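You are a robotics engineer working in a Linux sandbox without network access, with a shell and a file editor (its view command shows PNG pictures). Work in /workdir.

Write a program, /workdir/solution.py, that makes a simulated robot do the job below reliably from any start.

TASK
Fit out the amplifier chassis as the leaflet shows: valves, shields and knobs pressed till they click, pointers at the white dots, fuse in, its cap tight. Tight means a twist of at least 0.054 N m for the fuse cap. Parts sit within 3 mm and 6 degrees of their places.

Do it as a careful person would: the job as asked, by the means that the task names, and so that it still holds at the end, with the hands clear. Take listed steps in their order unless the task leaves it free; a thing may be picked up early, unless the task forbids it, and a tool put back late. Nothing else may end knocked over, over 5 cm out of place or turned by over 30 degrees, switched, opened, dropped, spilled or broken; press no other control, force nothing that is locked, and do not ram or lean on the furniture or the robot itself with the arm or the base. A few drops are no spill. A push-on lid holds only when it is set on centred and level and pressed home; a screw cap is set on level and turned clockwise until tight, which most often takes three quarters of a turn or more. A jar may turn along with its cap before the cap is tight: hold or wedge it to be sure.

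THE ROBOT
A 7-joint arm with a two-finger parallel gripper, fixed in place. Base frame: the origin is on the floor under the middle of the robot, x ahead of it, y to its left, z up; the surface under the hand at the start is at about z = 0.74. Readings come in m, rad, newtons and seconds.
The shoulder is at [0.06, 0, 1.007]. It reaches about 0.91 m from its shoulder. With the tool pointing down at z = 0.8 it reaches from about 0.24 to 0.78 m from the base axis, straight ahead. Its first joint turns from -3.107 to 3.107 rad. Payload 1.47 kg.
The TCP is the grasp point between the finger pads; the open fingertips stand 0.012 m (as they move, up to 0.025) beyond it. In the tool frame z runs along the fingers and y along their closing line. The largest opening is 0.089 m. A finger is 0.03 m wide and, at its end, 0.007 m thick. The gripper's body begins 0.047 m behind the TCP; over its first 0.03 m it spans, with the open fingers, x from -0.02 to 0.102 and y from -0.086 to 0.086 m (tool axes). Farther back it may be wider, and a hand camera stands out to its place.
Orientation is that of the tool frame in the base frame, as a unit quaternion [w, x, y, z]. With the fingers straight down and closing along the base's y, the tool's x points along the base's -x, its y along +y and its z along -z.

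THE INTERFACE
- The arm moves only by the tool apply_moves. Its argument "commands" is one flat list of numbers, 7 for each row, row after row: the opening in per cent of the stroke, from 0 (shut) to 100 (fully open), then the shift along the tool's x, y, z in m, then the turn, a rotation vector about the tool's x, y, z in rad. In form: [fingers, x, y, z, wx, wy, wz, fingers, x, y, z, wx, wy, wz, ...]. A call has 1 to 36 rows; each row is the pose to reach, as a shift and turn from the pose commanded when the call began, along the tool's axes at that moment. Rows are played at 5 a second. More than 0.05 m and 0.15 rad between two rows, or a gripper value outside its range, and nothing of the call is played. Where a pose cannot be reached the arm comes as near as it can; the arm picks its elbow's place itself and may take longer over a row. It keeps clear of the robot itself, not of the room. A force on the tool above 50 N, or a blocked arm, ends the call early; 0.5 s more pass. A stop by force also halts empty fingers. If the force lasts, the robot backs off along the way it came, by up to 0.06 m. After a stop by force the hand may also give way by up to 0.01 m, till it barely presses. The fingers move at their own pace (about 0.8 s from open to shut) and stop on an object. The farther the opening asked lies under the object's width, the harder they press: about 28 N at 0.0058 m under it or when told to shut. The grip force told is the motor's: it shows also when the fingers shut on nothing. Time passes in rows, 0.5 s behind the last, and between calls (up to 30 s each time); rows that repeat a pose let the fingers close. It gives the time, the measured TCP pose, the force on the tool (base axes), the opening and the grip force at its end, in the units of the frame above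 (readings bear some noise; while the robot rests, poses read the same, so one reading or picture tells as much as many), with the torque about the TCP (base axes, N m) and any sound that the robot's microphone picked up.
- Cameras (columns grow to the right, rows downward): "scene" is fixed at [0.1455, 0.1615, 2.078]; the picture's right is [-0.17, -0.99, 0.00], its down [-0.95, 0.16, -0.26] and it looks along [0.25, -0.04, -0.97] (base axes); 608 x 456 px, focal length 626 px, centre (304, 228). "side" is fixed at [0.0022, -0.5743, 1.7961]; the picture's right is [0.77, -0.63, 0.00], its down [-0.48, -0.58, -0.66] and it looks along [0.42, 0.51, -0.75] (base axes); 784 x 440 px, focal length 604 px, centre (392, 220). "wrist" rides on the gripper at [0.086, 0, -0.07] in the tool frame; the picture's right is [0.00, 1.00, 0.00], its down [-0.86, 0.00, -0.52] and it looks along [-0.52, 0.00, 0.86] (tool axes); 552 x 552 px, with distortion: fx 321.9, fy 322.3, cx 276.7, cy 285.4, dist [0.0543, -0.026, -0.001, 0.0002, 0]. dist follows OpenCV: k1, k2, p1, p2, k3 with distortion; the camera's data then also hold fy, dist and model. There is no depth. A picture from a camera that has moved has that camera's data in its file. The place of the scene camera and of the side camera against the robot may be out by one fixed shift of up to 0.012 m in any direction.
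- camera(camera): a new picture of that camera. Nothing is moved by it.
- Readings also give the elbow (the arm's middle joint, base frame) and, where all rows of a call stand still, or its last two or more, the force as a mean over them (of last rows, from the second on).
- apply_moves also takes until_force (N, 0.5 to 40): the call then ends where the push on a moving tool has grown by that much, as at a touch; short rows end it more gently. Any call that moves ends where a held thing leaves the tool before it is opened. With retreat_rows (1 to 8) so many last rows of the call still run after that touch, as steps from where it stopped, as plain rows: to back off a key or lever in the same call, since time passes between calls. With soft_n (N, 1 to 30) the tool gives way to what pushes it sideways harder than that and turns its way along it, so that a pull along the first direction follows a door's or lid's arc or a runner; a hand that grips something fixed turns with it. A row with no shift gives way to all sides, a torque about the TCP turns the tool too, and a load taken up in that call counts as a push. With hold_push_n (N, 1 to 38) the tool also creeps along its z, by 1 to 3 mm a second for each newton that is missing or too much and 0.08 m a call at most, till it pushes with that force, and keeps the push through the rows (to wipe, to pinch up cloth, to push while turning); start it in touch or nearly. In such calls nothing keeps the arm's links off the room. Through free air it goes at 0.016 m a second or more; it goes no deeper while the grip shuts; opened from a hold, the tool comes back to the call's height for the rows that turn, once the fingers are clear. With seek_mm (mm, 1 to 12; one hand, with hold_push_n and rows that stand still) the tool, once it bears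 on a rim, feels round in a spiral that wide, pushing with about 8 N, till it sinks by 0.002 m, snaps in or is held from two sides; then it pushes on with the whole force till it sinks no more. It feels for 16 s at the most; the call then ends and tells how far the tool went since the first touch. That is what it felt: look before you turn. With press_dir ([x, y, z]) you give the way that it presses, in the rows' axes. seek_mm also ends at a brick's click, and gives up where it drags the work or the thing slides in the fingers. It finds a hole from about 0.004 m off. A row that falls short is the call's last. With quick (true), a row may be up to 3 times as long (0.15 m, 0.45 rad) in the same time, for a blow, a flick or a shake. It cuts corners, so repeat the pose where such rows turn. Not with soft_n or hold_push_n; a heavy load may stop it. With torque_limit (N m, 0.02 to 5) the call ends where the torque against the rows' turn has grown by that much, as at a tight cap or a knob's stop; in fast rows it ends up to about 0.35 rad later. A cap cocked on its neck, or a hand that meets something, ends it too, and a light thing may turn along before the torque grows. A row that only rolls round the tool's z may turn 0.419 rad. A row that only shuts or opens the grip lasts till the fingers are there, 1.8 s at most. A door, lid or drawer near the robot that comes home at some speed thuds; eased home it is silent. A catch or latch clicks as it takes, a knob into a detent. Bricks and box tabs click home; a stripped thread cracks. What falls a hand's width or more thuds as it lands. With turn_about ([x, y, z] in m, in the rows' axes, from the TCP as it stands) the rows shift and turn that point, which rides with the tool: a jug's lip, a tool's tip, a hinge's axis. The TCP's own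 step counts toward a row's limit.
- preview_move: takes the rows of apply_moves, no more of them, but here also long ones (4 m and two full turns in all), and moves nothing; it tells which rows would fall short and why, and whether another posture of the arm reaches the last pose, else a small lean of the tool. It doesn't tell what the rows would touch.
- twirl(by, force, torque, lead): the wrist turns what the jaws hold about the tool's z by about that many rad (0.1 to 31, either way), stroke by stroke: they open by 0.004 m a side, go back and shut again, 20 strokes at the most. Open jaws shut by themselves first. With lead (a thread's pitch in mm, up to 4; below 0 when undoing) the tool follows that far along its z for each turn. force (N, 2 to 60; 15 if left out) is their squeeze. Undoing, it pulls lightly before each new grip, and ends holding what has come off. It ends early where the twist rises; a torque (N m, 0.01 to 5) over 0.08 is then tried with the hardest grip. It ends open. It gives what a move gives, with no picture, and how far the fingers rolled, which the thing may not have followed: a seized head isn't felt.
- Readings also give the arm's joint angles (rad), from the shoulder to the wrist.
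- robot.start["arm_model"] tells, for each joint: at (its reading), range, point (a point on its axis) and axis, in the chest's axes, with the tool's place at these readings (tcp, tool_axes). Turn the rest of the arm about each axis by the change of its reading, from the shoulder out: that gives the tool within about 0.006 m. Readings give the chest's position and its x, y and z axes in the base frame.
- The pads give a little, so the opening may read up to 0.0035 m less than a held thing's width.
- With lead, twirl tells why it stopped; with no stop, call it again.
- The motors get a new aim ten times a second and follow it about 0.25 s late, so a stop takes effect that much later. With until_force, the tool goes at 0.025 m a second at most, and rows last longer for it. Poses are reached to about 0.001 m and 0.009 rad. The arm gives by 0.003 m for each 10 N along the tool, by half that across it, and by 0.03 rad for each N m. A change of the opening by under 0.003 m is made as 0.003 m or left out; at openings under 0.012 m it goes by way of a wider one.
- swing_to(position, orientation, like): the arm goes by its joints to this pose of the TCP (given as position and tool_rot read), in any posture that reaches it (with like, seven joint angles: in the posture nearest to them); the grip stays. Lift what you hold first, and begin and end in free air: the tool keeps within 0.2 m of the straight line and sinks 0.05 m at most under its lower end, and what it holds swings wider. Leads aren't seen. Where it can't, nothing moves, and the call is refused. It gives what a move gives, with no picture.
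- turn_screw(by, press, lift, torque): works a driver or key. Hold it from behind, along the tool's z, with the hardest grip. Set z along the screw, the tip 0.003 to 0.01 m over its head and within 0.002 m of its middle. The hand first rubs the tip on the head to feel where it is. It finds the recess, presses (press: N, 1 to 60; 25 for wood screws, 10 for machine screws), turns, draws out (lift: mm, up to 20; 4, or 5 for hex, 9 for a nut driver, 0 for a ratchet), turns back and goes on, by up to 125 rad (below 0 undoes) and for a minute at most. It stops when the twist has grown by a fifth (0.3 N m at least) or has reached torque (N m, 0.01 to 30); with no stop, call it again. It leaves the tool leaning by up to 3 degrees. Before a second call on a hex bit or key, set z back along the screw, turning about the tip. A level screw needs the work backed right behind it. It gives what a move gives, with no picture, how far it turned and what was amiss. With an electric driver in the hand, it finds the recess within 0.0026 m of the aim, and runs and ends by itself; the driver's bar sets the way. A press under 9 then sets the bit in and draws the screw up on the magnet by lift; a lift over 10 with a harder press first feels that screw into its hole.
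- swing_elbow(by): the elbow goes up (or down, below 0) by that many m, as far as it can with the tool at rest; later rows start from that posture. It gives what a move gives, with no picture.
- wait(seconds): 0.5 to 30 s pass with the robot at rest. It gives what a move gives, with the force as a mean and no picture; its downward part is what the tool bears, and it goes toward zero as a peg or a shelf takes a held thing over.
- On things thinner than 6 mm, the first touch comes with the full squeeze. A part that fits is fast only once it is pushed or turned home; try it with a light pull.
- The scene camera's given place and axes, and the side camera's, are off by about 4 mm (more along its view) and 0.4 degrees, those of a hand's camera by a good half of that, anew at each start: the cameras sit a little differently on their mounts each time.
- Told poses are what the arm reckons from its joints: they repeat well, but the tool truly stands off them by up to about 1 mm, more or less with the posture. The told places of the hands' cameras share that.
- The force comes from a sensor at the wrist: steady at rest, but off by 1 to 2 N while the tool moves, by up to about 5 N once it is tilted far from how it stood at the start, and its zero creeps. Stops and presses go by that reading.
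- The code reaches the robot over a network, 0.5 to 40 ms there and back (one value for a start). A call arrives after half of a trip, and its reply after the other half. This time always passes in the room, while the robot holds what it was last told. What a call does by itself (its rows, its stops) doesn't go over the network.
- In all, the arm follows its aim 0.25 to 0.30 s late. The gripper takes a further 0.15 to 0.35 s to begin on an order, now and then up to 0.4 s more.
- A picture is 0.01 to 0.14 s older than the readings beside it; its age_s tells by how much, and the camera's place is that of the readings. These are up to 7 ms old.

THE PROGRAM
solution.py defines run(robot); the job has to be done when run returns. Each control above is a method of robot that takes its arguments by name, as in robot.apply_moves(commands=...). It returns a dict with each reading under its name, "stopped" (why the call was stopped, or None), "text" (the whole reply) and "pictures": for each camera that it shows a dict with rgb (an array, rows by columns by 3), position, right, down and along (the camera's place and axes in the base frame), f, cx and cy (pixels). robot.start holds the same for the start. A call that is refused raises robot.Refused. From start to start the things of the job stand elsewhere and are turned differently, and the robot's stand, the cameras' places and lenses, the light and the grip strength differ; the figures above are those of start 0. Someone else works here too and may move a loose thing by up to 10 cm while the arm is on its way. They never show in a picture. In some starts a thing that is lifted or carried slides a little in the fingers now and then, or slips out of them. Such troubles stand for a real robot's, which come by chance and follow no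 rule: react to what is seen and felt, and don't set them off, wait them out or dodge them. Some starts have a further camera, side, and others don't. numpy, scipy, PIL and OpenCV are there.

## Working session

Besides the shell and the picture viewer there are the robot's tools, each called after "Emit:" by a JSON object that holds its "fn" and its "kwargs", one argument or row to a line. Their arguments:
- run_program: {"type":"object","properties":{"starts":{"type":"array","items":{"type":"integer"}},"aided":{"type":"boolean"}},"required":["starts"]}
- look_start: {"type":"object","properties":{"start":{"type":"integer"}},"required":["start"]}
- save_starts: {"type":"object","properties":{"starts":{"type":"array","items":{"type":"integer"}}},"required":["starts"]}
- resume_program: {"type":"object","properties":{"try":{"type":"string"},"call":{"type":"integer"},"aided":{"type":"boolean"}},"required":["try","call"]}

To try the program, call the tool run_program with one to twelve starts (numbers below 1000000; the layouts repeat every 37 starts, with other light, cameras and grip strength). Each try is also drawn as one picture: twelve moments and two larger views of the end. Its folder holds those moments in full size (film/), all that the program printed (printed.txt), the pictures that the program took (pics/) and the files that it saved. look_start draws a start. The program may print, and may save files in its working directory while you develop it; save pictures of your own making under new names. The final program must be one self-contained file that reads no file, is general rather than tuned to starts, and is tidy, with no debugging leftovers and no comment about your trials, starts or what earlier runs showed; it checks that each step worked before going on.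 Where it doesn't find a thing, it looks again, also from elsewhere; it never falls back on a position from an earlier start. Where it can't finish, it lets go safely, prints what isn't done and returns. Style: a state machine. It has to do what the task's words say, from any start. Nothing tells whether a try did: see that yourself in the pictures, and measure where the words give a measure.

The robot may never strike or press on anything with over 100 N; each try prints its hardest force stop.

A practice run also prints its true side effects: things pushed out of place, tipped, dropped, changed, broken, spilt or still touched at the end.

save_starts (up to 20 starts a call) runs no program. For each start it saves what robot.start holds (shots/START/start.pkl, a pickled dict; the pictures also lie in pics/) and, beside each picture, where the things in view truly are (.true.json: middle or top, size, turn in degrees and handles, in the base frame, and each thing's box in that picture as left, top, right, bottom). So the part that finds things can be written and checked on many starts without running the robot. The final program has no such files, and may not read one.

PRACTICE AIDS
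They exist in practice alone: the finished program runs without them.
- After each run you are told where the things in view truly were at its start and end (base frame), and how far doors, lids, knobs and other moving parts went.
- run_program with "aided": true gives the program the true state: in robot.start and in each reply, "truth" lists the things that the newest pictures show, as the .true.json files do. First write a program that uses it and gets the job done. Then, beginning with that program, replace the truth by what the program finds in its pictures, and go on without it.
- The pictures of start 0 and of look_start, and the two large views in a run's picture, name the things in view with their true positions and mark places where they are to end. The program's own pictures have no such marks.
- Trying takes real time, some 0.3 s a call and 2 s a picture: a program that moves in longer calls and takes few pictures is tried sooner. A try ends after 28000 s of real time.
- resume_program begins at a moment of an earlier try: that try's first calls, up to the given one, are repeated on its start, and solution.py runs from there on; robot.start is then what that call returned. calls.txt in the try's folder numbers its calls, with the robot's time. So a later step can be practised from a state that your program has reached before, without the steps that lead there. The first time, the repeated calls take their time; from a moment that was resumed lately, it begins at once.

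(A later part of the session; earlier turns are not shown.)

```bash
cd /workdir && cat src/e_arm.py src/f_plan.py src/g_grip.py
```

```text
# ----------------------------------------------------------------------------------------- arm

DOWN = turn(Y, np.pi)


class Kinematics:
    """The arm's joints, for telling beforehand what it can reach and how it will give."""

    STIFFNESS = np.array([1500, 1500, 1000, 1000, 1000, 800, 800])

    def __init__(self, start):
        model = start['arm_model']
        chest = pose(start['chest position'], np.transpose(start['chest axes']))
        self.points, self.axes = transform(chest, np.array(model['point'])), unit(rotate(chest, np.array(model['axis'])))
        self.tool = chest @ pose(model['tcp'], np.transpose(model['tool_axes']))
        self.rest, self.limits, self.shoulder = np.array(model['at']), np.array(model['range']).T, self.points[1]

    def chain(self, joints):
        """The joints' places and axes, and the tool's pose, for a stack of joint angles."""
        motion, points, axes = np.tile(np.eye(4), (len(joints), 1, 1)), [], []
        for point, axis, angles in zip(self.points, self.axes, (joints - self.rest).T):
            points.append(transform(motion, point))
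            axes.append(rotate(motion, axis))
            motion = motion @ pose(point) @ turn(axis, angles) @ pose(-point)
        return np.stack(points, 1), np.stack(axes, 1), motion @ self.tool

    def solve(self, frames):
        """Elbow-up joint angles for a stack of tool poses, and their ease: 0 out of reach, 1 comfortable."""
        joints = np.tile([0, 0.3, 0, 1.6, 0, 1.3, 0], (len(frames), 1))
        joints[:, 0] = self.bearing(place_of(frames) - 0.25 * axis_of(frames))
        for _ in range(14):
            points, axes, tool = self.chain(joints)
            miss = np.hstack([place_of(frames) - place_of(tool), 0.3 * np.cross(axis_of(tool), axis_of(frames))])
            rates = np.concatenate([np.cross(axes, place_of(tool)[:, None] - points), 0.3 * axes], -1)
            rates[:, 2] = 0
            step = np.linalg.solve(rates @ rates.swapaxes(1, 2) + 1e-5 * np.eye(7), rates @ miss[..., None])[..., 0]
            joints[:, :6] += step[:, :6] / np.maximum(abs(step[:, :6]).max(1, keepdims=True) / 0.4, 1)
            joints[:, 3] = np.clip(joints[:, 3], 0.35, 3.1)
        joints[:, 6] = np.arctan2(dot(axis_of(frames, 0), axis_of(tool, 1)), dot(axis_of(frames, 0), axis_of(tool, 0)))
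        room = np.minimum(joints - self.limits[0], self.limits[1] - joints).min(1)
        ease = np.min([ramp(room, 0.05, 0.3), ramp(joints[:, 3], 0.45, 0.8), ramp(abs(joints[:, 4]), 2.0, 1.4),
                       ramp(joints[:, 5], 0.2, 0.45), ramp(abs(joints[:, 6]), 2.75, 2.3),
                       ramp(norm(place_of(frames)[:, :2]), 0.215, 0.3)], 0)
        return joints, ease * (norm(miss) < 0.5 * MM)

    def within_reach(self, frames):
        """The tool poses, leaned outward about the TCP where the arm would otherwise fall short of them."""
        wrist = place_of(frames) - 0.25 * axis_of(frames) - self.shoulder
        excess = norm(wrist[..., :2]) - 0.076 - np.sqrt(np.maximum(0.639 ** 2 - wrist[..., 2] ** 2, 0))
        lean = unit(np.cross(wrist, Z)) * np.clip(excess / 0.25, 0, 0.2)[..., None]
        return nudge(frames, np.concatenate([0 * lean, lean], -1))

    def links(self, joints):
        """Points along the middle of the wrist and the forearm."""
        points, axes, tool = self.chain(joints)
        return np.stack([place_of(tool) - axis_of(tool) * back for back in (0.18, 0.22, 0.25)]
                        + [points[:, 5] - axes[:, 4] * back for back in (0, 0.07, 0.14, 0.21, 0.28)], 1)

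    def give(self, joints):
        """The matrix that tells how far the tool yields to a force, in m/N."""
        points, axes, tool = (column[0] for column in self.chain(joints[None]))
        rates, own = np.cross(axes, place_of(tool) - points), tool[:3, :3]
        return rates.T / self.STIFFNESS @ rates + own * (0.2 * MM, 0.2 * MM, 0.3 * MM) @ own.T

    def bearing(self, places):
        return np.arctan2(places[..., 1] - self.shoulder[1], places[..., 0] - self.shoulder[0])

    def to_polar(self, frame, wrist):
        """(bearing, radius, height, two leans, roll) of a tool pose, with the roll wound like the wrist joint."""
        bearing = self.bearing(place_of(frame))
        local = turn(Z, -bearing) @ frame
        upright = aligned(local, -Z)
        roll = -np.arctan2(upright[1, 0], upright[0, 0])
        return np.array([bearing, norm((place_of(frame) - self.shoulder)[:2]), frame[2, 3],
                         *turn_between(upright, local)[:2], wrist + wrap(roll - wrist)])

    def from_polar(self, polar):
        bearing, radius, height, lean_x, lean_y, roll = np.moveaxis(np.asarray(polar), -1, 0)
        return (shift(*self.shoulder[:2]) @ turn(Z, bearing) @ shift(radius, 0, height)
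                @ turn(vec(lean_x, lean_y)) @ DOWN @ turn(Z, roll + np.pi))


class Arm:
    """Moves the tool in straight lines, and keeps track of the pose that the robot was last told."""

    def __init__(self, robot):
        self.robot, self.kinematics, self.sounds = robot, Kinematics(robot.start), ''
        self.read(robot.start)
        self.aim, self.opening = self.tool, self.width

    def read(self, reply):
        self.tool = pose(reply['position'], Rotation.from_quat(np.roll(reply['tool_rot'], -1)).as_matrix())
        self.joints, self.force = np.array(reply['joint angles']), np.array(reply['wrist_force'])
        self.width, self.squeeze, self.reply = reply['gripper_width'], reply['grip_force'], reply
        self.sounds += ''.join(line for line in reply['text'].splitlines() if line.startswith('heard'))
        return reply['stopped']

    @property
    def holding(self):
        return self.squeeze > 6 and self.width > 2.5 * MM

    def perform(self, control, **arguments):
        """Runs one of the robot's own routines, which leave the tool where they see fit."""
        stopped = self.read(getattr(self.robot, control)(**arguments))
        self.aim = self.tool
        return stopped

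    def play(self, frames, **options):
        """Takes the tool through these poses. Tells whether a touch, if one is asked for, ended it."""
        for batch in np.array_split(self.kinematics.within_reach(frames), (len(frames) + 19) // 20):
            rows = step_between(np.eye(4), inverse(self.aim) @ batch)
            rows = np.insert(rows, 0, np.clip(100 * self.opening / OPEN, 0, 100), axis=1)
            stopped = self.read(self.robot.apply_moves(commands=rows.ravel().tolist(), **options))
            if stopped and options and 'as was asked' in stopped:
                way = step_between(self.aim, batch[-1])
                share = dot(place_of(self.tool) - place_of(self.aim), way[:3]) / max(dot(way[:3], way[:3]), 1e-9)
                self.aim = nudge(self.aim, way * np.clip(share, 0, 1))
                return True
            self.aim = batch[-1]
            if stopped or 'out of reach' in self.reply['text']:
                self.aim = self.tool
                raise Trouble(stopped or 'a pose was out of reach')
        return False

    def line(self, goal, stride=0.02, **options):
        way = step_between(self.aim, goal)
        count = int(max(norm(way[:3]) / stride, norm(way[3:]) / 0.12)) + 1
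        return self.play(nudge(self.aim, np.linspace(0, 1, count + 1)[1:, None] * way), **options)

    def rise(self, height, stride=0.02):
        self.line(shift(z=height) @ self.aim, stride)

    def feel(self, goal, force=3.0, stride=0.004):
        """Moves toward the goal and tells whether something was touched on the way."""
        return self.line(goal, stride, until_force=force)

    def trim(self):
        """In free air the tool is where it was told to be, but for noise: this keeps the two in step."""
        self.aim = nudge(self.aim, 0.4 * step_between(self.aim, self.tool))

    def jaws(self, opening):
        self.opening = min(opening, OPEN)
        self.play(np.array([self.aim] * 2))


# ------------------------------------------------------------------------------------ planning

FAR = 0.025
CRUISE = 0.162


def skin(solid, spacing):
    """Points all over a solid's faces."""
    points = vec(*combinations(*(np.linspace(-half, half, int(2 * half / spacing) + 2) for half in solid.half)))
    points = points[(abs(points) >= solid.half).any(1)]
    if solid.cylinder:
        points[:, :2] /= np.maximum(norm(points[:, :2]) / solid.half[0], 1)[:, None]
    return transform(solid.frame, points)


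@functools.cache
def hand_skin(millimetres):
    return np.concatenate([skin(solid, max(0.004, -0.13 * solid.frame[2, 3]))
                           for solid in hand_solids(millimetres * MM)]).astype(np.float32)


def hand_points(width):
    return hand_skin(round(width / MM))


@functools.cache
def part_points(kind):
    return np.concatenate([skin(solid, 0.004) for solid in kind.solids]).astype(np.float32)


def gaps(frames, points, solids, far=FAR):
    """For each solid and each pose, the least distance to the points that ride with the pose, up to far."""
    points = transform(frames.astype(np.float32), points.astype(np.float32))
    least = np.full((len(solids) + 1, len(frames)), far)
    x, y, z = np.ascontiguousarray(np.moveaxis(points, -1, 0))
    lows, highs = (np.stack([extreme(column, 1) for column in (x, y, z)], -1) for extreme in (np.min, np.max))
    for row, solid in zip(least, solids):
        low, high = solid.corners().min(0) - far, solid.corners().max(0) + far
        if ((low < highs) & (high > lows)).all(1).any():
            near = np.nonzero((z < high[2]) & (x > low[0]) & (x < high[0]) & (y > low[1]) & (y < high[1]))
            np.minimum.at(row, near[0], solid.distance(points[near]))
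    return least


def clearance(frames, points, solids):
    return gaps(frames, points, solids).min(0)


def lowest(frames, points):
    return (frames[..., 2, :3] @ points.T).min(-1) + frames[..., 2, 3]


class Planner:
    """Chooses poses and paths that the arm can reach and that keep clear of the known world."""

    def __init__(self, kinematics, world):
        self.kinematics, self.world = kinematics, world

    def ease(self, frames):
        """As Kinematics.solve tells it, but 0 also where the wrist or forearm would touch something."""
        joints, ease = self.kinematics.solve(frames)
        links = self.kinematics.links(joints)
        for solid in self.world.solids():
            ease *= solid.distance(links).min(1) > 0.065
        return ease

    def above(self, frames, points):
        """The poses raised till the hand and its load pass over everything but the leaflet."""
        rise = np.maximum(self.world.table + CRUISE - lowest(frames, points), 0)
        return self.kinematics.within_reach(shift(z=rise) @ frames)

    def route(self, start, wrist, goal, points):
        """Poses that lead from one raised pose to another, round the leaflet if need be."""
        kinematics = self.kinematics
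        ends = np.array([kinematics.to_polar(start, wrist),
                         kinematics.to_polar(goal, kinematics.solve(goal[None])[0][0, 6])])
        needed = min(0.012, clearance(np.array([start, goal]), points, self.world.solids()).min() - 2 * MM)
        for height, radius in ((0, 1), (0, 0.6), (0.25, 0.6), (0, 0.5), (0.25, 0.5), (0.33, 0.6), (0.33, 0.5), (0.4, 0.42)):
            vias = ends.copy()
            vias[:, 1], vias[:, 2] = np.minimum(ends[:, 1], radius), np.maximum(ends[:, 2], self.world.table + height)
            legs = []
            for a, b in itertools.pairwise([ends[0], *vias, ends[1]]):
                fine = kinematics.from_polar(np.linspace(a, b, 21))
                steps = step_between(fine[:-1], fine[1:]) * 20
                count = int(np.ceil(max(norm(steps[:, :3]).max() / 0.04, norm(steps[:, 3:]).max() / 0.14) - 1e-3))
                legs.append(np.linspace(a, b, count + 1)[1:])
            path = self.above(kinematics.from_polar(np.concatenate(legs + [ends[1:]])), points)
            bad = (self.ease(path) == 0) | (clearance(path, points, self.world.solids()) < needed)
            if not bad[np.argmin(bad):].any():
                return path
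        raise Trouble('no clear way for the arm')

    def viewpoint(self, target, direction, start, wrist, without=None, remove=0.2):
        """A tool pose from which the camera sees the target from about that direction, or None."""
        yaw, lean_x, lean_y, right, down, far = combinations(
            round_about(20), (-0.3, 0, 0.3), (-0.3, 0, 0.3, 0.55), (-0.3, 0, 0.3), (-0.45, -0.25, -0.05), (1, 1.15, 1.3, 1.5, 1.75))
        frames = turn(Z, yaw) @ DOWN @ turn(vec(lean_x, lean_y))
        back = -(frames[:, :3, :3] @ rotate(LENS, unit(vec(right, down, 1)))[..., None])[..., 0]
        frames[:, :3, 3] = target + back * (remove * far)[:, None] - rotate(frames, place_of(LENS))
        roll = wrap(self.kinematics.bearing(place_of(frames)) - yaw - np.pi)
        cost = (4 * angle_between(back, direction) + 2 * far + 0.6 * np.hypot(lean_x, lean_y) + abs(right)
                + 2 * abs(down + 0.2) + 0.15 * abs(roll - wrist) + norm(place_of(frames) - place_of(start)))
        solids, points = self.world.solids(without), hand_points(OPEN)
        usable = (lowest(frames, points) > self.world.table + CRUISE) & (abs(roll) < 2.6)
        for solid in solids:
            usable &= solid.depth(target, back) > remove * far
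        frames = frames[usable][np.argsort(cost[usable])]
        for batch in np.array_split(frames, len(frames) // 100 + 1) if len(frames) else ():
            batch = batch[self.ease(batch) > 0.3]
            batch = batch[clearance(batch, points, solids) > 0.02] if len(batch) else batch
            if len(batch):
                return batch[0]
        return None


# ------------------------------------------------------------------------------------ gripping

SPINS = turn(Z, round_about(36))


@dataclass
class Grip:
    """A way to hold a part. frame: the part's pose in the tool frame. gape: the opening to come and go with."""
    frame: np.ndarray
    width: float
    gape: float
    cost: float

    @property
    def slant(self):
        return angle_between(axis_of(self.frame), -Z)


def side_grips(kind, low, high, radius):
    """Grips across one cylinder of a part, from any slant; a corner of each pad bites past its axis."""
    tip = fingertip(2 * radius)
    slant, side, bite, height = combinations(
        np.radians([0, 15, 30, 38, 45, 60, 75, 90, 105, 120, 135, 150, 180]), (-1, 1),
        np.array([2.5, 7, 8.5, 11, 15.5, 22]) * MM, np.linspace(0, kind.length + 0.014, 18))
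    frames, height = turn(Y, np.pi - side * slant), np.where(np.cos(slant) < 0, kind.length - height, height)
    deeper = vec(side * np.cos(slant), 0, np.sin(slant))
    corner = vec(15.5 * MM * np.sign(deeper[:, 0]), 0, tip)
    frames[:, :3, 3] = corner - deeper * bite[:, None] - axis_of(frames) * height[:, None]
    heights = np.linspace(low, high, 60)
    spine = transform(frames, vec(z=heights))
    held = (abs(spine[..., 0]) < 15 * MM) & (abs(spine[..., 2] - tip + 19.5 * MM) < 18.5 * MM)
    contact, wanted = held.mean(1) * (high - low), min(0.02, 0.85 * (high - low))
    cost = (0.5 * slant + 4 * ramp(contact, wanted, 0) + abs(heights[held.argmax(1)] / MM - kind.hold) / 25
            + 2 * ramp(bite / MM, 10, 0) + abs(bite / MM - 15.5) / 20)
    usable = np.flatnonzero(contact > min(0.4 * wanted, 7 * MM))
    points = np.concatenate([part_points(kind) + Z * margin for margin in (-1.5 * MM, 1.5 * MM)])
    usable = usable[clearance(frames[usable], points, hand_solids(2 * radius)) > -0.2 * MM]
    return [Grip(frames[k], 2 * radius, 2 * kind.radius + 6 * MM, cost[k]) for k in usable]


@functools.cache
def grips_for(kind):
    """All grips worth trying, the best first: across the part, across a knob's skirt, or end to end."""
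    grips = [grip for cylinder in kind.bulk[0 if kind in KNOBS else -1:]
             for grip in side_grips(kind, *np.array(cylinder) * MM)]
    if kind.length < OPEN - 0.012:
        aside, bite, side = combinations(np.arange(-12, 13, 4), (2.5, 5, 8), (-1, 1))
        frames = (shift(aside * MM, 0, fingertip(kind.length) - bite * MM) @ turn(X, side * np.pi / 2)
                  @ shift(z=-kind.length / 2))
        grips += [Grip(frame, kind.length, kind.length + 8 * MM, cost)
                  for frame, cost in zip(frames, 5.5 + abs(aside) / 12 - bite / 4)]
    return sorted(grips, key=lambda grip: grip.cost)


def levelled(frame):
    """A lying part's pose, turned about its axis till its y is level."""
    return frame @ turn(Z, np.arctan2(frame[2, 1], frame[2, 0])) if abs(frame[2, 2]) < 0.9 else frame


@dataclass
class Goal:
    """Poses at which a part may be let go, with their costs, and the grips that will do for them."""
    stage: Stage
    frames: np.ndarray
    costs: np.ndarray
    slant: float = np.pi
    keyed: bool = False


@dataclass
class Transfer:
    """How a part is taken from where it is to a goal: the grip and the tool's poses at both ends."""
    grip: Grip
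    pick: np.ndarray
    put: np.ndarray
    goal: Goal
    cost: float


class GripPlanner(Planner):
    """Finds the grip that takes a part to its seat, or else one step nearer to standing upright."""

    def __init__(self, kinematics, world):
        super().__init__(kinematics, world)
        self.failed = []

    def strain(self, frames, widths, solids, slope=0.45):
        """The cost of each tool pose, from how near the hand comes to things and the arm to its limits."""
        cost = np.full(len(frames), np.inf)
        corners = np.concatenate([solid.corners() for width in widths for solid in hand_solids(width)])
        floor = lowest(frames, corners) - self.world.table
        alive = np.flatnonzero((frames[:, 2, 2] < -0.42) & (abs(frames[:, 2, 1]) < slope) & (floor > 0.5 * MM))
        for points, far in ((corners, MM), (np.concatenate([hand_points(widths[-1]), corners]), 0.012)):
            room = np.vstack([gaps(frames[alive], points, solids, far), floor[alive]])
            alive, room = alive[room.min(0) > 0.5 * MM], room[:, room.min(0) > 0.5 * MM]
        if len(alive):
            ease = np.min([self.ease(frames[alive]), self.ease(self.above(frames[alive], corners)),
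                           self.kinematics.solve(shift(z=0.07) @ frames[alive])[1] + 0.2], 0)
            risk = (8 * np.exp(-room / (1.5 * MM)) + ramp(room, 0.012, 0)).sum(0)
            for tool in self.failed:
                risk += 5 * ramp(norm(step_between(tool, frames[alive]) * (1, 1, 1, 0.04, 0.04, 0)), 0.02, 0.005)
            cost[alive] = np.where(ease > 0.1, risk + 2 * (1 - ease) + 4 * abs(frames[alive, 2, 1]), np.inf)
        return cost

    def tool_costs(self, frames, grips, solids, slope=0.45):
        """Tool poses and their costs, by grip, by pose of the part, and by spin about its axis."""
        tools = frames[:, None] @ SPINS @ inverse(np.array([grip.frame for grip in grips]))[:, None, None]
        costs = self.strain(tools.reshape(-1, 4, 4), (grips[0].width, grips[0].gape), solids, slope)
        return tools, costs.reshape(tools.shape[:3])

    def completed(self, grip, picks, pick_costs, goal, solids):
        """The best transfer to a goal that begins with one of these picks."""
        puts, costs = (column[0] for column in self.tool_costs(goal.frames, [grip], solids, 0.21))
        costs += grip.cost + goal.costs[:, None] + (pick_costs if goal.keyed else pick_costs.min())
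        where, spin = np.unravel_index(costs.argmin(), costs.shape)
        return Transfer(grip, picks[spin if goal.keyed else pick_costs.argmin()], puts[where, spin], goal, costs.min())

    def transfer(self, part, seat):
        """The cheapest transfer that brings the part on toward its seat, or None."""
        solids, best = self.world.solids(part), Transfer(None, None, None, None, np.inf)
        rests = [goal for goal in self.resting_goals(part)[0 if part.kind.stands else 1:] if goal.stage > part.stage]
        for goal in [self.seat_goal(part, seat)] + rests:
            queue = [grip for grip in grips_for(part.kind) if grip.slant < goal.slant + 0.01]
            while queue and queue[0].cost + goal.costs.min() < best.cost:
                grips = [grip for grip in queue[:24] if grip.width == queue[0].width]
                queue = [grip for grip in queue[:24] if grip.width != queue[0].width] + queue[24:]
                picks, pick_costs = self.tool_costs(levelled(part.frame)[None], grips, solids)
                for grip, pick, pick_cost in zip(grips, picks[:, 0], pick_costs[:, 0]):
                    if grip.cost + pick_cost.min() + goal.costs.min() < best.cost - 0.05:
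                        best = min(best, self.completed(grip, pick, pick_cost, goal, solids), key=lambda plan: plan.cost)
        return best if best.grip else None

    def way_to_let_go(self, part, grip):
        """The transfer that sets a part down as it is held."""
        plan = min((self.completed(grip, [None], np.zeros(1), goal, self.world.solids(part))
                    for goal in self.resting_goals(part)), key=lambda plan: plan.cost)
        if plan.cost == np.inf:
            raise Trouble(f'no way to set the {part.kind.name} down')
        return plan

    def free_spot(self, without=None):
        """A bare place on the table, as a frame along whose x the hand can lean both ways."""
        bare, solids = self.world.bare, self.world.solids(without)
        reach = norm((bare - self.kinematics.shoulder)[:, :2])
        places, reach = bare[abs(reach - 0.44) < 0.17], reach[abs(reach - 0.44) < 0.17]
        around = cKDTree(bare).query_ball_point(places, 0.11, return_length=True) / (np.pi * 11 ** 2)
        room = np.min([solid.distance(places) for solid in solids], 0)
        costs = 20 * (1 - around) + 3 * ramp(room, 0.12, 0.05) + 3 * ramp(reach, 0.5, 0.6)
        best = np.argsort(costs)[:600:4]
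        if not len(best):
            raise Trouble('no free place on the table')
        spots = pose(places[best]) @ turn(Z, self.kinematics.bearing(places[best]) + np.pi / 2)
        tools = turn(Z, [0, np.pi])[:, None] @ turn(Y, np.radians([60, -35])) @ DOWN @ shift(z=-0.055)
        strains = self.strain((spots[:, None, None] @ tools).reshape(-1, 4, 4), [0.07], solids)
        return spots[np.argmin(costs[best] + np.minimum(strains, 9).reshape(len(spots), -1).sum(1))]

    def seat_goal(self, part, seat):
        descent = DESCENTS[part.kind]
        return Goal(Stage.SET_IN, self.world.seat(seat, descent.lowest)[None], np.zeros(1), np.radians(descent.slant),
                    keyed=part.kind in KNOBS)

    def resting_goals(self, part):
        """Standing and lying at a free spot."""
        spot, drops = self.free_spot(part), np.array([0, 2, 4, 6])
        stand = Goal(Stage.STOOD_UP, shift(z=drops * MM) @ spot, 3 + 0.1 * drops ** 2, np.radians(60))
        lie = Goal(Stage.LAID_OUT, spot @ lying(part.kind, vec(z=drops[:2] * MM), np.array([0, np.pi])),
                   7 + 0.3 * drops[:2].repeat(2))
        return [stand, lie]

    def widest(self, tool, grip, part):
        """The opening to come and go with: wider than the grip needs, where there is room."""
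        widths = np.minimum(grip.gape + np.array([12, 8, 4, 0]) * MM, OPEN)
        rooms = [gaps(tool[None], hand_points(width), self.world.solids(part), 5 * MM) for width in widths]
        return next(width for width, room in zip(widths, rooms) if (room > rooms[-1] - 0.3 * MM).all())

    def upright_hand(self, frame, width, part):
        """Poses of the hand pointing down with its fingertips at the frame, by spin, and their costs."""
        tools = frame @ SPINS @ DOWN @ shift(z=-fingertip(width))
        tools = pose(place_of(frame), self.kinematics.within_reach(tools)[:, :3, :3]) @ shift(z=-fingertip(width))
        return tools, self.strain(tools, [width + 0.008 * (width > 0)], self.world.solids(part))

    def ways_out(self, part):
        """The straight, free moves that would bring a lying part to where it can be gripped, the best first."""
        solids, frame = self.world.solids(part), levelled(part.frame)
        around, lengths = round_about(48), np.array([0, 5, 10, 18, 28, 40, 55, 70, 85, 100, 120, 140, 160, 180, 200]) * MM
        moves = vec(np.cos(around), np.sin(around))[:, None] * lengths[:, None]
        rooms = gaps((pose(moves + Z * 2 * MM) @ frame).reshape(-1, 4, 4), part_points(part.kind), solids, MM)
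        free = (rooms > np.minimum(rooms[:, :1], 0) - 1.5 * MM).all(0).reshape(moves.shape[:2])
        ground = self.world.ground(part.middle + moves)
        free &= ground[..., 2] == ground[0, 0, 2]
        free &= (ground[..., 2] > self.world.table) | (cKDTree(self.world.bare).query(ground + 0.03 * unit(moves))[0] < 0.01)
        moves = moves[:, 1:][np.logical_and.accumulate(free[:, 1:], 1)]
        square = [grip for grip in grips_for(part.kind) if abs(grip.slant - tilt_of(frame)) < 0.22]
        families = [[grip for grip in square if grip.width == width] for width in {grip.width for grip in square}]
        efforts = 30 * norm(moves) + 100 * abs(moves @ axis_of(frame, 1))
        moves, efforts, costs = moves[np.argsort(efforts)], np.sort(efforts), np.zeros(0)
        while len(costs) < len(moves) and (costs < 4.5).sum() < 3:
            frames = pose(moves[len(costs):][:30]) @ frame
            costs = np.append(costs, np.min([self.tool_costs(frames, grips[::len(grips) // 24 * 2 + 1], solids)[1].min((0, 2))
                                             + grips[0].cost for grips in families], 0))
        return moves[np.argsort(costs + efforts[:len(costs)])[:np.isfinite(costs).sum()]]

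    def shove(self, part):
        """Two poses between which shut fingertips drag and roll a hemmed-in part along a way out, and its pose then."""
        solids, body, brim = self.world.solids(part), part.kind.solids[-1], 13 * MM
        frame = levelled(part.frame) @ body.frame @ turn(Y, np.pi / 2)
        spin, along, aside, yaw, side, lean = combinations(
            (-0.2, -0.1, 0, 0.1, 0.2), np.array([-0.5, 0, 0.5]) * body.half[2], np.arange(-12, 13, 4) * MM,
            (-0.3, 0, 0.3), (-np.pi / 2, np.pi / 2), (-0.4, -0.2, 0, 0.2, 0.4))
        faces = frame @ turn(X, spin) @ shift(along, aside, body.half[0])
        tools = faces @ turn(Z, yaw + side) @ DOWN @ turn(X, lean) @ shift(z=-fingertip(0))
        costs = self.strain(tools, [0], solids) + 8 * abs(spin) + 50 * abs(along) + 50 * abs(aside) + 2 * abs(yaw)
        best = np.argsort(costs)[:min(np.isfinite(costs).sum(), 200)]
        for move in self.ways_out(part) if len(best) and abs(part.frame[2, 2]) < 0.5 else ():
            roll = move @ axis_of(frame, 1) + 1e-9
            shares = np.minimum((np.sign(roll) * brim - aside[best]) / roll, 1)
            strokes = shares[:, None] * (move + roll * axis_of(faces[best], 1))
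            ways = pose(np.linspace(0, strokes, int(norm(move) / 0.025) + 3)) @ tools[best]
            total = costs[best] + 2 / shares + self.strain(ways[1:].reshape(-1, 4, 4), [0], solids).reshape(-1, len(best)).max(0)
            total[shares * norm(move) < 4.5 * MM] = np.inf
            if total.min() < np.inf:
                return *ways[[0, -1], total.argmin()], pose(move * shares[total.argmin()]) @ part.frame
        raise Trouble(f'no way to get at the {part.kind.name}')
```

```bash
cd /workdir && cat src/h_eyes.py
```

```text
# ------------------------------------------------------------------------------------- looking

GUARD = 5.0


class Observer:
    """Takes the hand camera about and keeps the world up to date with what it sees."""

    def __init__(self, robot):
        self.robot, self.arm, self.world = robot, Arm(robot), World()
        self.planner = GripPlanner(self.arm.kinematics, self.world)
        self.mount, self.grey = np.eye(4), None

    def travel(self, goal, opening=None, load=np.zeros((0, 3), np.float32)):
        """Goes straight up, then across to the pose above the goal, setting the jaws on the way if told to."""
        arm = self.arm
        opening = arm.opening if opening is None else opening
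        points = np.concatenate([hand_points(arm.width), hand_points(opening), load])
        raised = self.planner.above(arm.aim, points)
        if raised[2, 3] > arm.aim[2, 3] + 0.005:
            arm.line(raised, 0.03)
        self.raise_elbow(points)
        arm.opening = opening
        arm.play(self.planner.route(raised, arm.joints[6], self.planner.above(goal, points), points))
        arm.trim()
        self.raise_elbow(points)

    def approach(self, goal, **options):
        self.travel(goal, **options)
        if self.arm.feel(goal, GUARD, 0.02):
            raise Trouble('the hand met something on its way down')
        self.arm.trim()

    def raise_elbow(self, points):
        """The elbow wanders as the tool moves; this brings it back to where the planner has it, if the robot can."""
        arm = self.arm
        joints, ease = (column[0] for column in arm.kinematics.solve(arm.tool[None]))
        if ease > 0 and abs(joints - arm.joints).max() > 0.4:
            swept = arm.kinematics.chain(np.linspace(arm.joints, joints, 5))[2]
            if clearance(swept, points, self.world.solids()).min() > 0.012:
                with contextlib.suppress(self.robot.Refused):
                    arm.perform('swing_to', position=arm.reply['position'], orientation=arm.reply['tool_rot'],
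                                like=joints.tolist())

    def picture(self, camera='wrist'):
        picture = self.robot.camera(camera=camera)['pictures'][camera]
        return dict(picture, tool=self.arm.tool, width=self.arm.width)

    def view(self, picture):
        hand = [solid.at(picture['tool']) for solid in hand_solids(picture['width'])]
        return View(picture, self.grey, self.mount, hand)

    def glance(self, without=None):
        return self.view(self.picture()).shade(self.world.solids(without))

    def look_at(self, target, direction, without=None, remove=0.2):
        """A list with one view of the target from about that direction, or none if it cannot be had."""
        goal = self.planner.viewpoint(target, direction, self.arm.aim, self.arm.joints[6], without, remove)
        if goal is None:
            return []
        self.travel(goal, OPEN)
        return [self.glance(without)]

    def bearing_of_work(self):
        """The direction in which the cameras see most of the chassis's blue."""
        kinematics = self.arm.kinematics
        places = grid_around(vec(*kinematics.shoulder[:2], TABLE + 0.05), 0.8, 0.01)
        blue = np.zeros(len(places))
        for picture in (self.picture('scene'), self.picture()):
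            blue += View(picture, table_colour([picture])).shade([]).tone_match(places, BLUE)[0] > 0.8
        bearings, present = kinematics.bearing(places), kinematics.bearing(place_of(self.arm.tool))
        return present + np.median(wrap(bearings[blue > 0] - present)) if blue.any() else present

    def sweep(self, middle, span):
        """Pictures from high above the leaflet, along an arc over the table."""
        kinematics, pictures = self.arm.kinematics, []
        bearings = middle + np.linspace(-span, span, int(2 * span / 0.3) + 1)
        side = 1.0 if self.arm.joints[6] > 0 else -1.0
        for bearing in bearings[::1 if kinematics.bearing(place_of(self.arm.tool)) < middle else -1]:
            goal = kinematics.from_polar([bearing + 0.05 * side, 0.55, TABLE + 0.325, -0.3 * side, 0, 1.57 * side])
            self.travel(goal, OPEN)
            pictures.append(self.picture())
        return pictures

    def find_furniture(self, span):
        pictures = self.sweep(self.bearing_of_work(), span)
        self.grey = table_colour(pictures)
        views, world = [self.view(picture) for picture in pictures], World()
        scene = self.picture('scene')
        scene = View(scene, table_colour([scene]))
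        centre = vec(*views[len(views) // 2].eye[:2], TABLE)
        for fixture in (CHASSIS, FITTINGS_BLOCK, VALVE_BLOCK, LEAFLET):
            sources = [view.shade(world.furniture()) for view in views + [scene] * (fixture is LEAFLET)]
            frame, merit = world.find_fixture(fixture, sources, centre, 0.5)
            if merit < 0.45:
                raise Trouble(f'the {fixture.name} was not found')
            world.fixtures[fixture], centre = frame, place_of(world.fixtures.get(CHASSIS, frame))
        world.tell_blocks_apart(views)
        self.world.move_chassis(world.fixtures[CHASSIS])
        self.world.fixtures = world.fixtures
        return views

    def views_of_chassis(self):
        frame = self.world.fixtures[CHASSIS]
        return [view for x, lean in ((-0.06, (-0.6, -0.3)), (0, (0, -0.8)), (0.06, (0.6, -0.3)), (0, (0, 0.5)), (0, (0, 0)))
                for view in self.look_at(transform(frame, vec(x, -0.02, 0.06)), rotate(frame, vec(*lean, 1)))]

    def views_of_block(self, block):
        frame = self.world.fixtures[block]
        offsets = rotate(frame, vec((85, 90, 85, -85, -90, -85), (-115, 0, 115, 115, 0, -115)) * MM)
        return self.views_around(place_of(frame), offsets)

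    def views_around(self, centre, offsets):
        return [view for offset in offsets for view in
                self.look_at(self.world.ground(centre + offset) + Z * 0.012, Z + 0.3 * unit(offset), remove=0.23)]

    def locate_chassis(self, views):
        """Fits the chassis to the views till it stays put. While it is bare, this also calibrates the hand camera."""
        world = self.world
        for _ in range(8):
            before = world.fixtures[CHASSIS]
            frame = fit(CHASSIS, before, views, freedoms(0.01, 0.001, 0, 0.1), (12, 12, 8, 8, 6, 4, 3, 2, 1.2, 1),
                        None if world.parts else self.mount)[0]
            world.move_chassis(frame)
            if norm(place_of(frame) - place_of(before)) < 0.3 * MM and match(CHASSIS, frame[None], views)[0][0] > 0.48:
                return
        raise Trouble('the chassis was not seen clearly')

    def survey(self, span):
        """Finds the furniture and all loose parts anew."""
        world, views = self.world, self.find_furniture(span)
        world.parts, world.refuted = [part for part in world.parts if part.stage >= Stage.SET_IN], []
        close = {VALVE_BLOCK: self.views_of_block(VALVE_BLOCK), CHASSIS: self.views_of_chassis(),
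                 FITTINGS_BLOCK: self.views_of_block(FITTINGS_BLOCK)}
        views = [view.shade(world.solids()) for view in sum(close.values(), views)]
        self.locate_chassis(views)
        world.table = world.fixtures[CHASSIS][2, 3]
        for fixture in (VALVE_BLOCK, FITTINGS_BLOCK, LEAFLET):
            frame = shift(z=world.table - TABLE) @ world.fixtures[fixture]
            world.fixtures[fixture] = fit(fixture, frame, views, freedoms(0.005, spin=0.03), (6, 4, 2, 1))[0]
        world.map_table([view.shade(world.solids()) for view in views])
        for block, kinds in ((VALVE_BLOCK, VALVES), (FITTINGS_BLOCK, set(DESCENTS) - set(VALVES))):
            places = world.ground(grid_around(place_of(world.fixtures[block]), 0.25, 0.004))
            world.take_in(kinds, places[(world.gap(block, places) < 0.12) & (world.gap(CHASSIS, places) > 0)], close[block])

    def search(self, centre):
        """Looks for the missing parts around a place."""
        around = round_about(4) + self.arm.kinematics.bearing(centre) + np.pi / 4
        views = self.views_around(centre, 0.06 * vec(np.cos(around), np.sin(around)))
        self.world.check_furniture(views)
        self.world.take_in(DESCENTS, self.world.ground(grid_around(centre, 0.15, 0.004)), views)

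    def comb(self, start):
        """Searches all the table within reach, from the start outward, till no part is missing."""
        places = np.concatenate([self.world.bare, place_of(np.array(list(self.world.fixtures.values())))])
        places = places[norm((places - self.arm.kinematics.shoulder)[:, :2]) < 0.75]
        while len(places) and self.world.missing():
            centre = places[norm(places - start).argmin()]
            places = places[norm(places - centre) > 0.2]
            self.search(centre)

    def inspect(self, part):
        """Looks closely at a part and corrects its pose. Returns the views, or none if it is not there."""
        kind, way = part.kind, axis_of(part.frame) * (1, 1, 0)
        if norm(way) < 0.5:
            way = 0.5 * np.cross(Z, unit(part.middle * (1, 1, 0)))
        way = way * (1.0 if kind.mouth else 0.5) * np.sign(way @ (place_of(self.arm.tool) - part.middle))
        views = [view for side in (way, -way) for view in self.look_at(part.middle, Z + side, part, 0.17)]
        self.world.check_furniture(views)
        starts = [part.frame] + [end_for_end(kind, part.frame)] * bool(kind.mouth)
        starts += [climb(lambda frames: likeness(kind, frames, views, 1.5 * MM, 32), frame, 2 * leeway(kind, frame), 3)
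                   for frame in starts]
        seen = max((settle(kind, frame, views) for frame in starts),
                   key=lambda guess: guess.merit + mouth_match(kind, guess.frame, views))
        if max([seen.merit] + [0.8 * likeness(kind, seen.frame[None], [view])[0] for view in views]) < CONVINCING:
            return []
        part.frame = pointing(kind, seen.frame, views) if kind in KNOBS and seen.upright else seen.frame
        return views
```

```bash
cd /workdir && cat src/i_job.py
```

```text
# ------------------------------------------------------------------------------------- the job

ATTEMPTS = 12
HOPS = sorted(itertools.product(range(-3, 4), range(-1, 2)), key=lambda hop: np.hypot(hop[0], 1.6 * hop[1]))


class State(Enum):
    SURVEY = auto()
    CHOOSE = auto()
    INSPECT = auto()
    SEARCH = auto()
    SHOVE = auto()
    PICK = auto()
    SET_DOWN = auto()
    INSERT = auto()
    ALIGN = auto()
    PRESS = auto()
    SCREW = auto()
    RECOVER = auto()
    WITHDRAW = auto()
    DONE = auto()


def backed_off(tool, height):
    """The tool pose raised by that much, in the plane of its pads."""
    closing = axis_of(tool, 1)
    up = Z - closing * closing[2]
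    return pose(up * height / up[2]) @ tool


class Job:
    """The state machine. Each state is the method of its name, which returns the next state."""

    def __init__(self, robot):
        self.robot, self.eyes = robot, Observer(robot)
        self.arm, self.world, self.planner = self.eyes.arm, self.eyes.world, self.eyes.planner
        self.steps, self.troubles, self.surveyed = list(LEAFLET_STEPS), 0, False
        self.part = self.plan = self.grip = None
        self.views = []

    @property
    def kind(self):
        return self.steps[0][0]

    @property
    def seat(self):
        return self.steps[0][1]

    @property
    def fastening(self):
        """The state that follows once the part is set in."""
        return State.SCREW if self.kind is CAP else State.ALIGN if self.kind in KNOBS else State.PRESS

    def run(self):
        state = State.SURVEY
        while state is not State.DONE and self.troubles < ATTEMPTS + 3:
            if self.troubles >= ATTEMPTS:
                state = State.WITHDRAW
            try:
                state = getattr(self, state.name.lower())()
            except (Trouble, self.robot.Refused) as trouble:
                print(f'{state.name.lower()}: {trouble}')
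                self.troubles += 1
                self.surveyed &= not isinstance(trouble, Rearranged)
                state = State.RECOVER
        for kind, seat in self.steps:
            print(f'Not done: the {kind.name} at {seat}.')

    # The states.

    def survey(self):
        self.part, self.surveyed = None, False
        self.eyes.survey(span=0.8 + 0.3 * (self.troubles % 3))
        self.eyes.comb(place_of(self.world.fixtures[CHASSIS]))
        self.surveyed = True
        return State.CHOOSE

    def choose(self):
        """Takes up the leaflet's next step, with the part for it that is farthest on."""
        if not self.steps:
            return State.WITHDRAW
        parts = [part for part in self.world.parts if part.kind is self.kind and part.stage < Stage.HOME]
        if not parts:
            raise Rearranged(f'no {self.kind.name} was found')
        self.part = max(parts, key=lambda part: (part.stage, self.world.gap(CHASSIS, part.middle) < 0, part.upright,
                                                 -norm(part.middle)))
        return State.INSPECT

    def inspect(self):
        """Makes sure of the part's pose and plans its next move."""
        self.views = self.eyes.inspect(self.part)
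        if not self.views:
            print(f'The {self.kind.name} is not where it was; looking for it.')
            self.world.refuted.append(self.part)
            return State.SEARCH
        if self.part.stage >= Stage.STOOD_UP and not self.part.upright:
            self.part.stage = Stage.LOOSE
            raise Trouble(f'the {self.kind.name} is not upright')
        if self.part.stage >= Stage.SET_IN:
            return self.fastening
        self.plan = self.planner.transfer(self.part, self.seat)
        return State.PICK if self.plan and len(self.planner.failed) < 3 else State.SHOVE

    def search(self):
        """Looks for a part that has moved: around its last place first, then farther and farther off."""
        self.world.parts.remove(self.part)
        place, self.part = self.part.middle, None
        self.troubles += 1
        self.eyes.search(place)
        self.eyes.comb(place)
        return State.CHOOSE

    def shove(self):
        """Drags a part that is too closely hemmed in to be gripped out into the open."""
        arm, self.planner.failed = self.arm, []
        start, end, outcome = self.planner.shove(self.part)
        self.eyes.approach(shift(z=0.01) @ start, opening=0)
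        if not arm.feel(shift(z=-0.006) @ start, 2.5, 0.002):
            raise Trouble(f'the fingers did not meet the {self.kind.name}')
        arm.line(end @ inverse(start) @ arm.aim, 0.003, hold_push_n=3)
        arm.aim, self.part.frame = arm.tool, outcome
        arm.rise(0.008, 0.002)
        return State.SEARCH

    def pick(self):
        arm, part, grip = self.arm, self.part, self.plan.grip
        height, opening = self.way_out(self.plan.pick) + 0.012, self.planner.widest(self.plan.pick, grip, part)
        self.planner.failed.append(self.plan.pick)
        self.eyes.approach(backed_off(self.plan.pick, height), opening=opening)
        tool = self.last_look() @ self.plan.pick
        for goal, stride in ((backed_off(tool, height - 0.016), 0.02), (tool, 0.004)):
            if arm.feel(goal, 4, stride):
                if arm.tool[2, 3] > tool[2, 3] + 2.5 * MM:
                    raise Trouble(f'the fingers met something on their way to the {self.kind.name}')
                arm.rise(MM)
        arm.jaws(grip.width - 0.007)
        if abs(arm.width - grip.width + MM) > 3.5 * MM:
            arm.jaws(opening)
            raise Trouble(f'the fingers did not get a proper hold of the {self.kind.name}')
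        off = step_between(grip.frame, inverse(arm.tool) @ tool @ grip.frame)
        self.grip = replace(grip, frame=nudge(grip.frame, off * (1, 0, 1, 0, 1, 0)))
        if self.is_fast(0.03, 8):
            self.let_go(part.stage)
            raise Trouble(f'the {self.kind.name} is stuck')
        self.planner.failed.pop()
        return State.INSERT if self.plan.goal.stage is Stage.SET_IN else State.SET_DOWN

    def set_down(self):
        """Stands or lays the part on the free spot, to take it again in a better way."""
        arm, part, target = self.arm, self.part, self.plan.put @ self.plan.grip.frame
        self.carry(shift(z=0.015) @ target)
        arm.feel(shift(z=0.008) @ target @ inverse(self.grip.frame))
        if not arm.feel(shift(z=-0.012) @ target @ inverse(self.grip.frame), 2.5, 0.0015):
            raise Trouble('the table was not met')
        self.let_go(self.plan.goal.stage)
        heading, ground = np.arctan2(part.frame[1, 2], part.frame[0, 2]), self.world.ground(part.middle)
        part.frame = pose(ground) if part.upright else lying(self.kind, ground[None], heading)[0]
        return State.INSPECT if self.surveyed else State.SURVEY

    def insert(self):
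        """Lowers the part into its seat, hopping about a little if it meets the rim."""
        arm, world, descent = self.arm, self.world, DESCENTS[self.kind]
        spin = inverse(self.plan.goal.frames[0]) @ self.plan.put @ self.plan.grip.frame
        self.check_chassis(self.carry(world.seat(self.seat, descent.clear + 20) @ spin))
        closing, height = axis_of(arm.aim, 1), descent.clear
        arm.sounds = ''
        for aside, across in HOPS:
            hop = pose((aside * np.cross(closing, Z) + across * closing) * descent.hop * MM)
            over, under = (hop @ world.seat(self.seat, level) @ spin @ inverse(self.grip.frame)
                           for level in (height + 4, descent.lowest - 5 * (self.kind in VALVES)))
            if arm.feel(over, GUARD):
                continue
            unloaded = arm.force
            arm.feel(under, 5 if self.kind is CAP else 3, 0.003)
            height = self.height_of(arm.tool @ self.grip.frame)
            low_enough = height < descent.entered and self.kind not in VALVES
            if low_enough or self.sinks(unloaded) or self.is_fast(0.004, GUARD):
                self.let_go(Stage.SET_IN)
                return self.fastening
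        raise Trouble(f'the {self.kind.name} would not go in at {self.seat}')

    def align(self):
        """Turns a knob on its shaft till it points at its white dot: before it is pressed home, and if need be after."""
        arm, knob, rest = self.arm, self.kind, DESCENTS[self.kind].home + 1
        width, seat = 2 * knob.solids[-1].half[0], self.world.seat(self.seat, rest)
        tool, pressed = self.hover(rest + knob.hold + 2, width, width + 0.02), self.part.stage is Stage.PRESSED
        for _ in range(5):
            view = self.eyes.glance(self.part)
            seen = settle(knob, seat, [view])
            if seen.merit < 0.6 * CONVINCING or norm(place_of(seen.frame) - place_of(seat)) > 3 * MM:
                self.touch_top()
                raise Trouble(f'the {knob.name} was not seen on its shaft')
            error = turn_between(pointing(knob, seen.frame, [view]), seat)[2]
            if abs(error) < np.radians(4 if pressed else 2):
                return self.next_step() if pressed else State.PRESS
            arm.feel(tool)
            arm.jaws(width - 0.004)
            tool = tool @ turn(Z, -error)
            arm.line(tool, torque_limit=0.2)
            arm.jaws(width + 0.016)
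            arm.rise(0.025, 0.008)
        raise Trouble(f'the {knob.name} would not point at its dot')

    def press(self):
        """Presses straight down on the part, harder and harder, till it clicks. The fuse only has to be right down."""
        arm, home = self.arm, self.touch_top()

        def is_home():
            return arm.tool[2, 3] < home[2, 3] + 2.5 * MM and ('snap' in arm.sounds or self.kind is FUSE)

        for force in range(6, 10 if self.kind is FUSE else 52, 2):
            if not is_home():
                self.push(home, force)
        done = is_home()
        self.push(home, 0)
        arm.rise(0.012)
        if not done:
            self.part.stage = Stage.STOOD_UP
            raise Trouble(f'the {self.kind.name} did not go home')
        self.part.stage = Stage.PRESSED
        return State.ALIGN if self.kind in KNOBS else self.next_step()

    def screw(self):
        """Screws the cap down in strokes short enough for the hand to keep clear of the valves."""
        arm, width = self.arm, 2 * CAP.radius
        self.touch_top()
        tools, costs = self.planner.upright_hand(self.world.seat(self.seat, DESCENTS[CAP].home + 13), width, self.part)
        free = np.tile(costs < costs.min() + 1.5, 2)[::-1]
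        runs = [np.argmin(np.append(free[k:k + 13], False)) for k in range(len(tools))]
        start, stroke = tools[::-1][np.argmax(runs)], max(max(runs) - 1, 2) * 2 * np.pi / len(tools)
        self.eyes.approach(start, opening=width + 0.008)
        for _ in range(int(22 / stroke)):
            stopped = arm.perform('twirl', by=stroke, force=20, torque=0.1, lead=1.5)
            arm.opening = arm.width
            if stopped:
                break
            arm.line(start)
        arm.rise(0.035, 0.008)
        if not stopped or 'torque asked' not in stopped:
            raise Trouble('the fuse cap did not get tight')
        self.touch_top()
        arm.rise(0.012)
        if self.height_of(self.part.frame) > DESCENTS[CAP].home + 2:
            raise Trouble('the fuse cap jammed before it was down')
        return self.next_step()

    def recover(self):
        """Frees the hand safely, and looks again: at the part first, at everything if troubles go on."""
        if self.grip and self.arm.holding:
            self.plan = self.planner.way_to_let_go(self.part, self.grip)
            return State.SET_DOWN
        if self.grip:
            self.part.frame, self.grip = pose(self.world.ground(place_of(self.arm.tool))), None
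            return State.SEARCH
        if self.arm.holding:
            self.arm.jaws(self.arm.width + 0.012)
        return State.INSPECT if self.part and self.surveyed and self.troubles % 4 else State.SURVEY

    def withdraw(self):
        """Sets down whatever is still held, and takes the hand clear of the work."""
        arm = self.arm
        if self.grip and arm.holding:
            arm.feel(shift(z=self.world.table - arm.aim[2, 3]) @ arm.aim)
            self.let_go(Stage.LOOSE)
        bearing = arm.kinematics.bearing(place_of(arm.tool))
        self.eyes.travel(arm.kinematics.from_polar([bearing, 0.4, TABLE + 0.3, 0, 0, 0]), OPEN)
        return State.DONE

    # What the states share.

    def next_step(self):
        self.part.frame, self.part.stage = self.world.seat(self.seat, DESCENTS[self.kind].home), Stage.HOME
        print(f'Done: the {self.kind.name} at {self.seat}.')
        self.steps, self.part, self.troubles, self.planner.failed = self.steps[1:], None, 0, []
        return State.CHOOSE

    def height_of(self, frame):
        return (frame[2, 3] - self.world.seat(self.seat)[2, 3]) / MM

    def way_out(self, tool):
        """How far the tool must rise from this pose for the fingertips to be clear of the part."""
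        top = -lowest(DOWN @ self.part.frame, part_points(self.kind))
        return top + 0.01 - lowest(tool, hand_points(0.02)[hand_points(0.02)[:, 2] > 0])

    def last_look(self):
        """Checks from just above that the part is still there, and returns the last correction to its pose."""
        part, view = self.part, self.eyes.glance(self.part)
        if view.find(self.kind.shape.marks(part.frame[None], view.eye, 48)[0])[2].mean() < 0.8:
            return np.eye(4)
        seen = settle(self.kind, part.frame, [view])
        if seen.merit < 0.6 * CONVINCING or norm(np.cross(seen.middle - part.middle, unit(part.middle - view.eye))) > 4 * MM:
            raise Trouble(f'the {self.kind.name} is not where it was seen')
        before = part.frame
        part.frame = fit(self.kind.shape, before, self.views + [view], leeway(self.kind, before) / 2, (2, 1.2, 1))[0]
        return part.frame @ inverse(before)

    def carry(self, frame):
        """Brings the held part to that pose, and sees there whether it has moved in the jaws. Returns the view."""
        held, middle = self.grip.frame, Z * self.kind.length / 2
        self.eyes.approach(frame @ inverse(held), load=transform(held, part_points(self.kind)))
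        if not self.arm.holding:
            raise Trouble(f'the {self.kind.name} has slipped out of the fingers')
        tool, view = self.arm.tool, self.eyes.glance(self.part)
        seen = inverse(tool) @ between_pads(self.kind, tool @ held, tool, view)
        slide, askew = transform(seen, middle) - transform(held, middle), angle_between(axis_of(seen), axis_of(held)) > 0.15
        if askew or norm(slide) > 2.4 * MM:
            print(f'The {self.kind.name} has slid in the fingers.')
            self.grip = replace(self.grip, frame=seen if askew else pose(slide) @ held)
        return view.shade(self.world.solids(self.part) + Part(self.kind, tool @ self.grip.frame).solids)

    def check_chassis(self, view):
        """Corrects the chassis's pose by a close view of it."""
        world, freedom = self.world, freedoms(MM, 0.3 * MM, 0, 0.005)
        world.move_chassis(fit(CHASSIS, world.fixtures[CHASSIS], [view], freedom, (4, 2, 1.2, 1))[0])
        world.check_furniture([view])

    def let_go(self, stage):
        arm, part = self.arm, self.part
        part.frame, part.stage = arm.tool @ self.grip.frame, stage
        arm.jaws(self.planner.widest(arm.tool, self.grip, part))
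        self.grip = None
        arm.line(backed_off(arm.aim, self.way_out(arm.aim) + 0.012), 0.008)

    def is_fast(self, height, force):
        """Lifts the held part by that height, unless it resists with that force."""
        start = self.arm.aim
        fast = self.arm.feel(backed_off(start, height), force, height / 4)
        if fast:
            self.arm.line(start, 0.004)
        return fast

    def sinks(self, unloaded):
        """Whether the held part sinks under a light push, as it does in its seat but not on the rim.

        A valve is then pushed on, giving way to the side, till its socket holds it upright.
        """
        arm = self.arm
        tool, touched = arm.aim.copy(), arm.tool[2, 3]
        for force in (12, 14, 16, 16) if self.kind in VALVES else (12,):
            self.push(tool, force)
            tool[:2, 3] = (place_of(arm.tool) + 0.3 * MM * (arm.force - unloaded))[:2]
            sunk = touched - arm.tool[2, 3] > 0.8 * MM
            if not sunk or 'snap' in arm.sounds:
                break
        self.push(tool, 0)
        return sunk or 'snap' in arm.sounds

    def push(self, tool, force):
        """Bears straight down along the tool pose's plumb line with about that force, allowing for the arm's give."""
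        arm = self.arm
        give = arm.kinematics.give(arm.joints) @ (-force * Z)
        try:
            arm.line(pose(give + Z * (arm.tool[2, 3] - tool[2, 3])) @ tool, 0.003)
        except Trouble:
            if 'snap' not in arm.sounds:
                raise

    def hover(self, height, width, opening):
        """Brings the hand upright over the seat. Returns its pose with the fingertips at that height and width."""
        arm = self.arm
        tools, costs = self.planner.upright_hand(self.world.seat(self.seat, height), width, self.part)
        tool = tools[np.argmin(costs + 0.3 * norm(turn_between(arm.aim, tools)))]
        if norm(step_between(arm.aim, tool) * (5, 5, 0, 1, 1, 1)) > 0.11:
            self.eyes.approach(shift(z=0.03) @ tool, opening=opening)
        arm.jaws(opening)
        return tool

    def touch_top(self):
        """Sets the shut fingertips on the part to feel how deep it sits. Returns the tool's pose for when it is home."""
        arm, descent = self.arm, DESCENTS[self.kind]
        home = self.hover(descent.home + self.kind.length / MM, 0, 0)
        if not (arm.feel(shift(z=0.016) @ home, GUARD) or arm.feel(shift(z=-0.006) @ home, 2.5, 0.002)):
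            raise Trouble(f'the {self.kind.name} is not in its seat')
        height = descent.home + (arm.tool[2, 3] - home[2, 3]) / MM
        self.part.frame = self.world.seat(self.seat, height)
        if height > descent.entered + 1.5:
            self.part.stage = Stage.STOOD_UP
            raise Trouble(f'the {self.kind.name} sits on the rim')
        return home


def run(robot):
    Job(robot).run()
```

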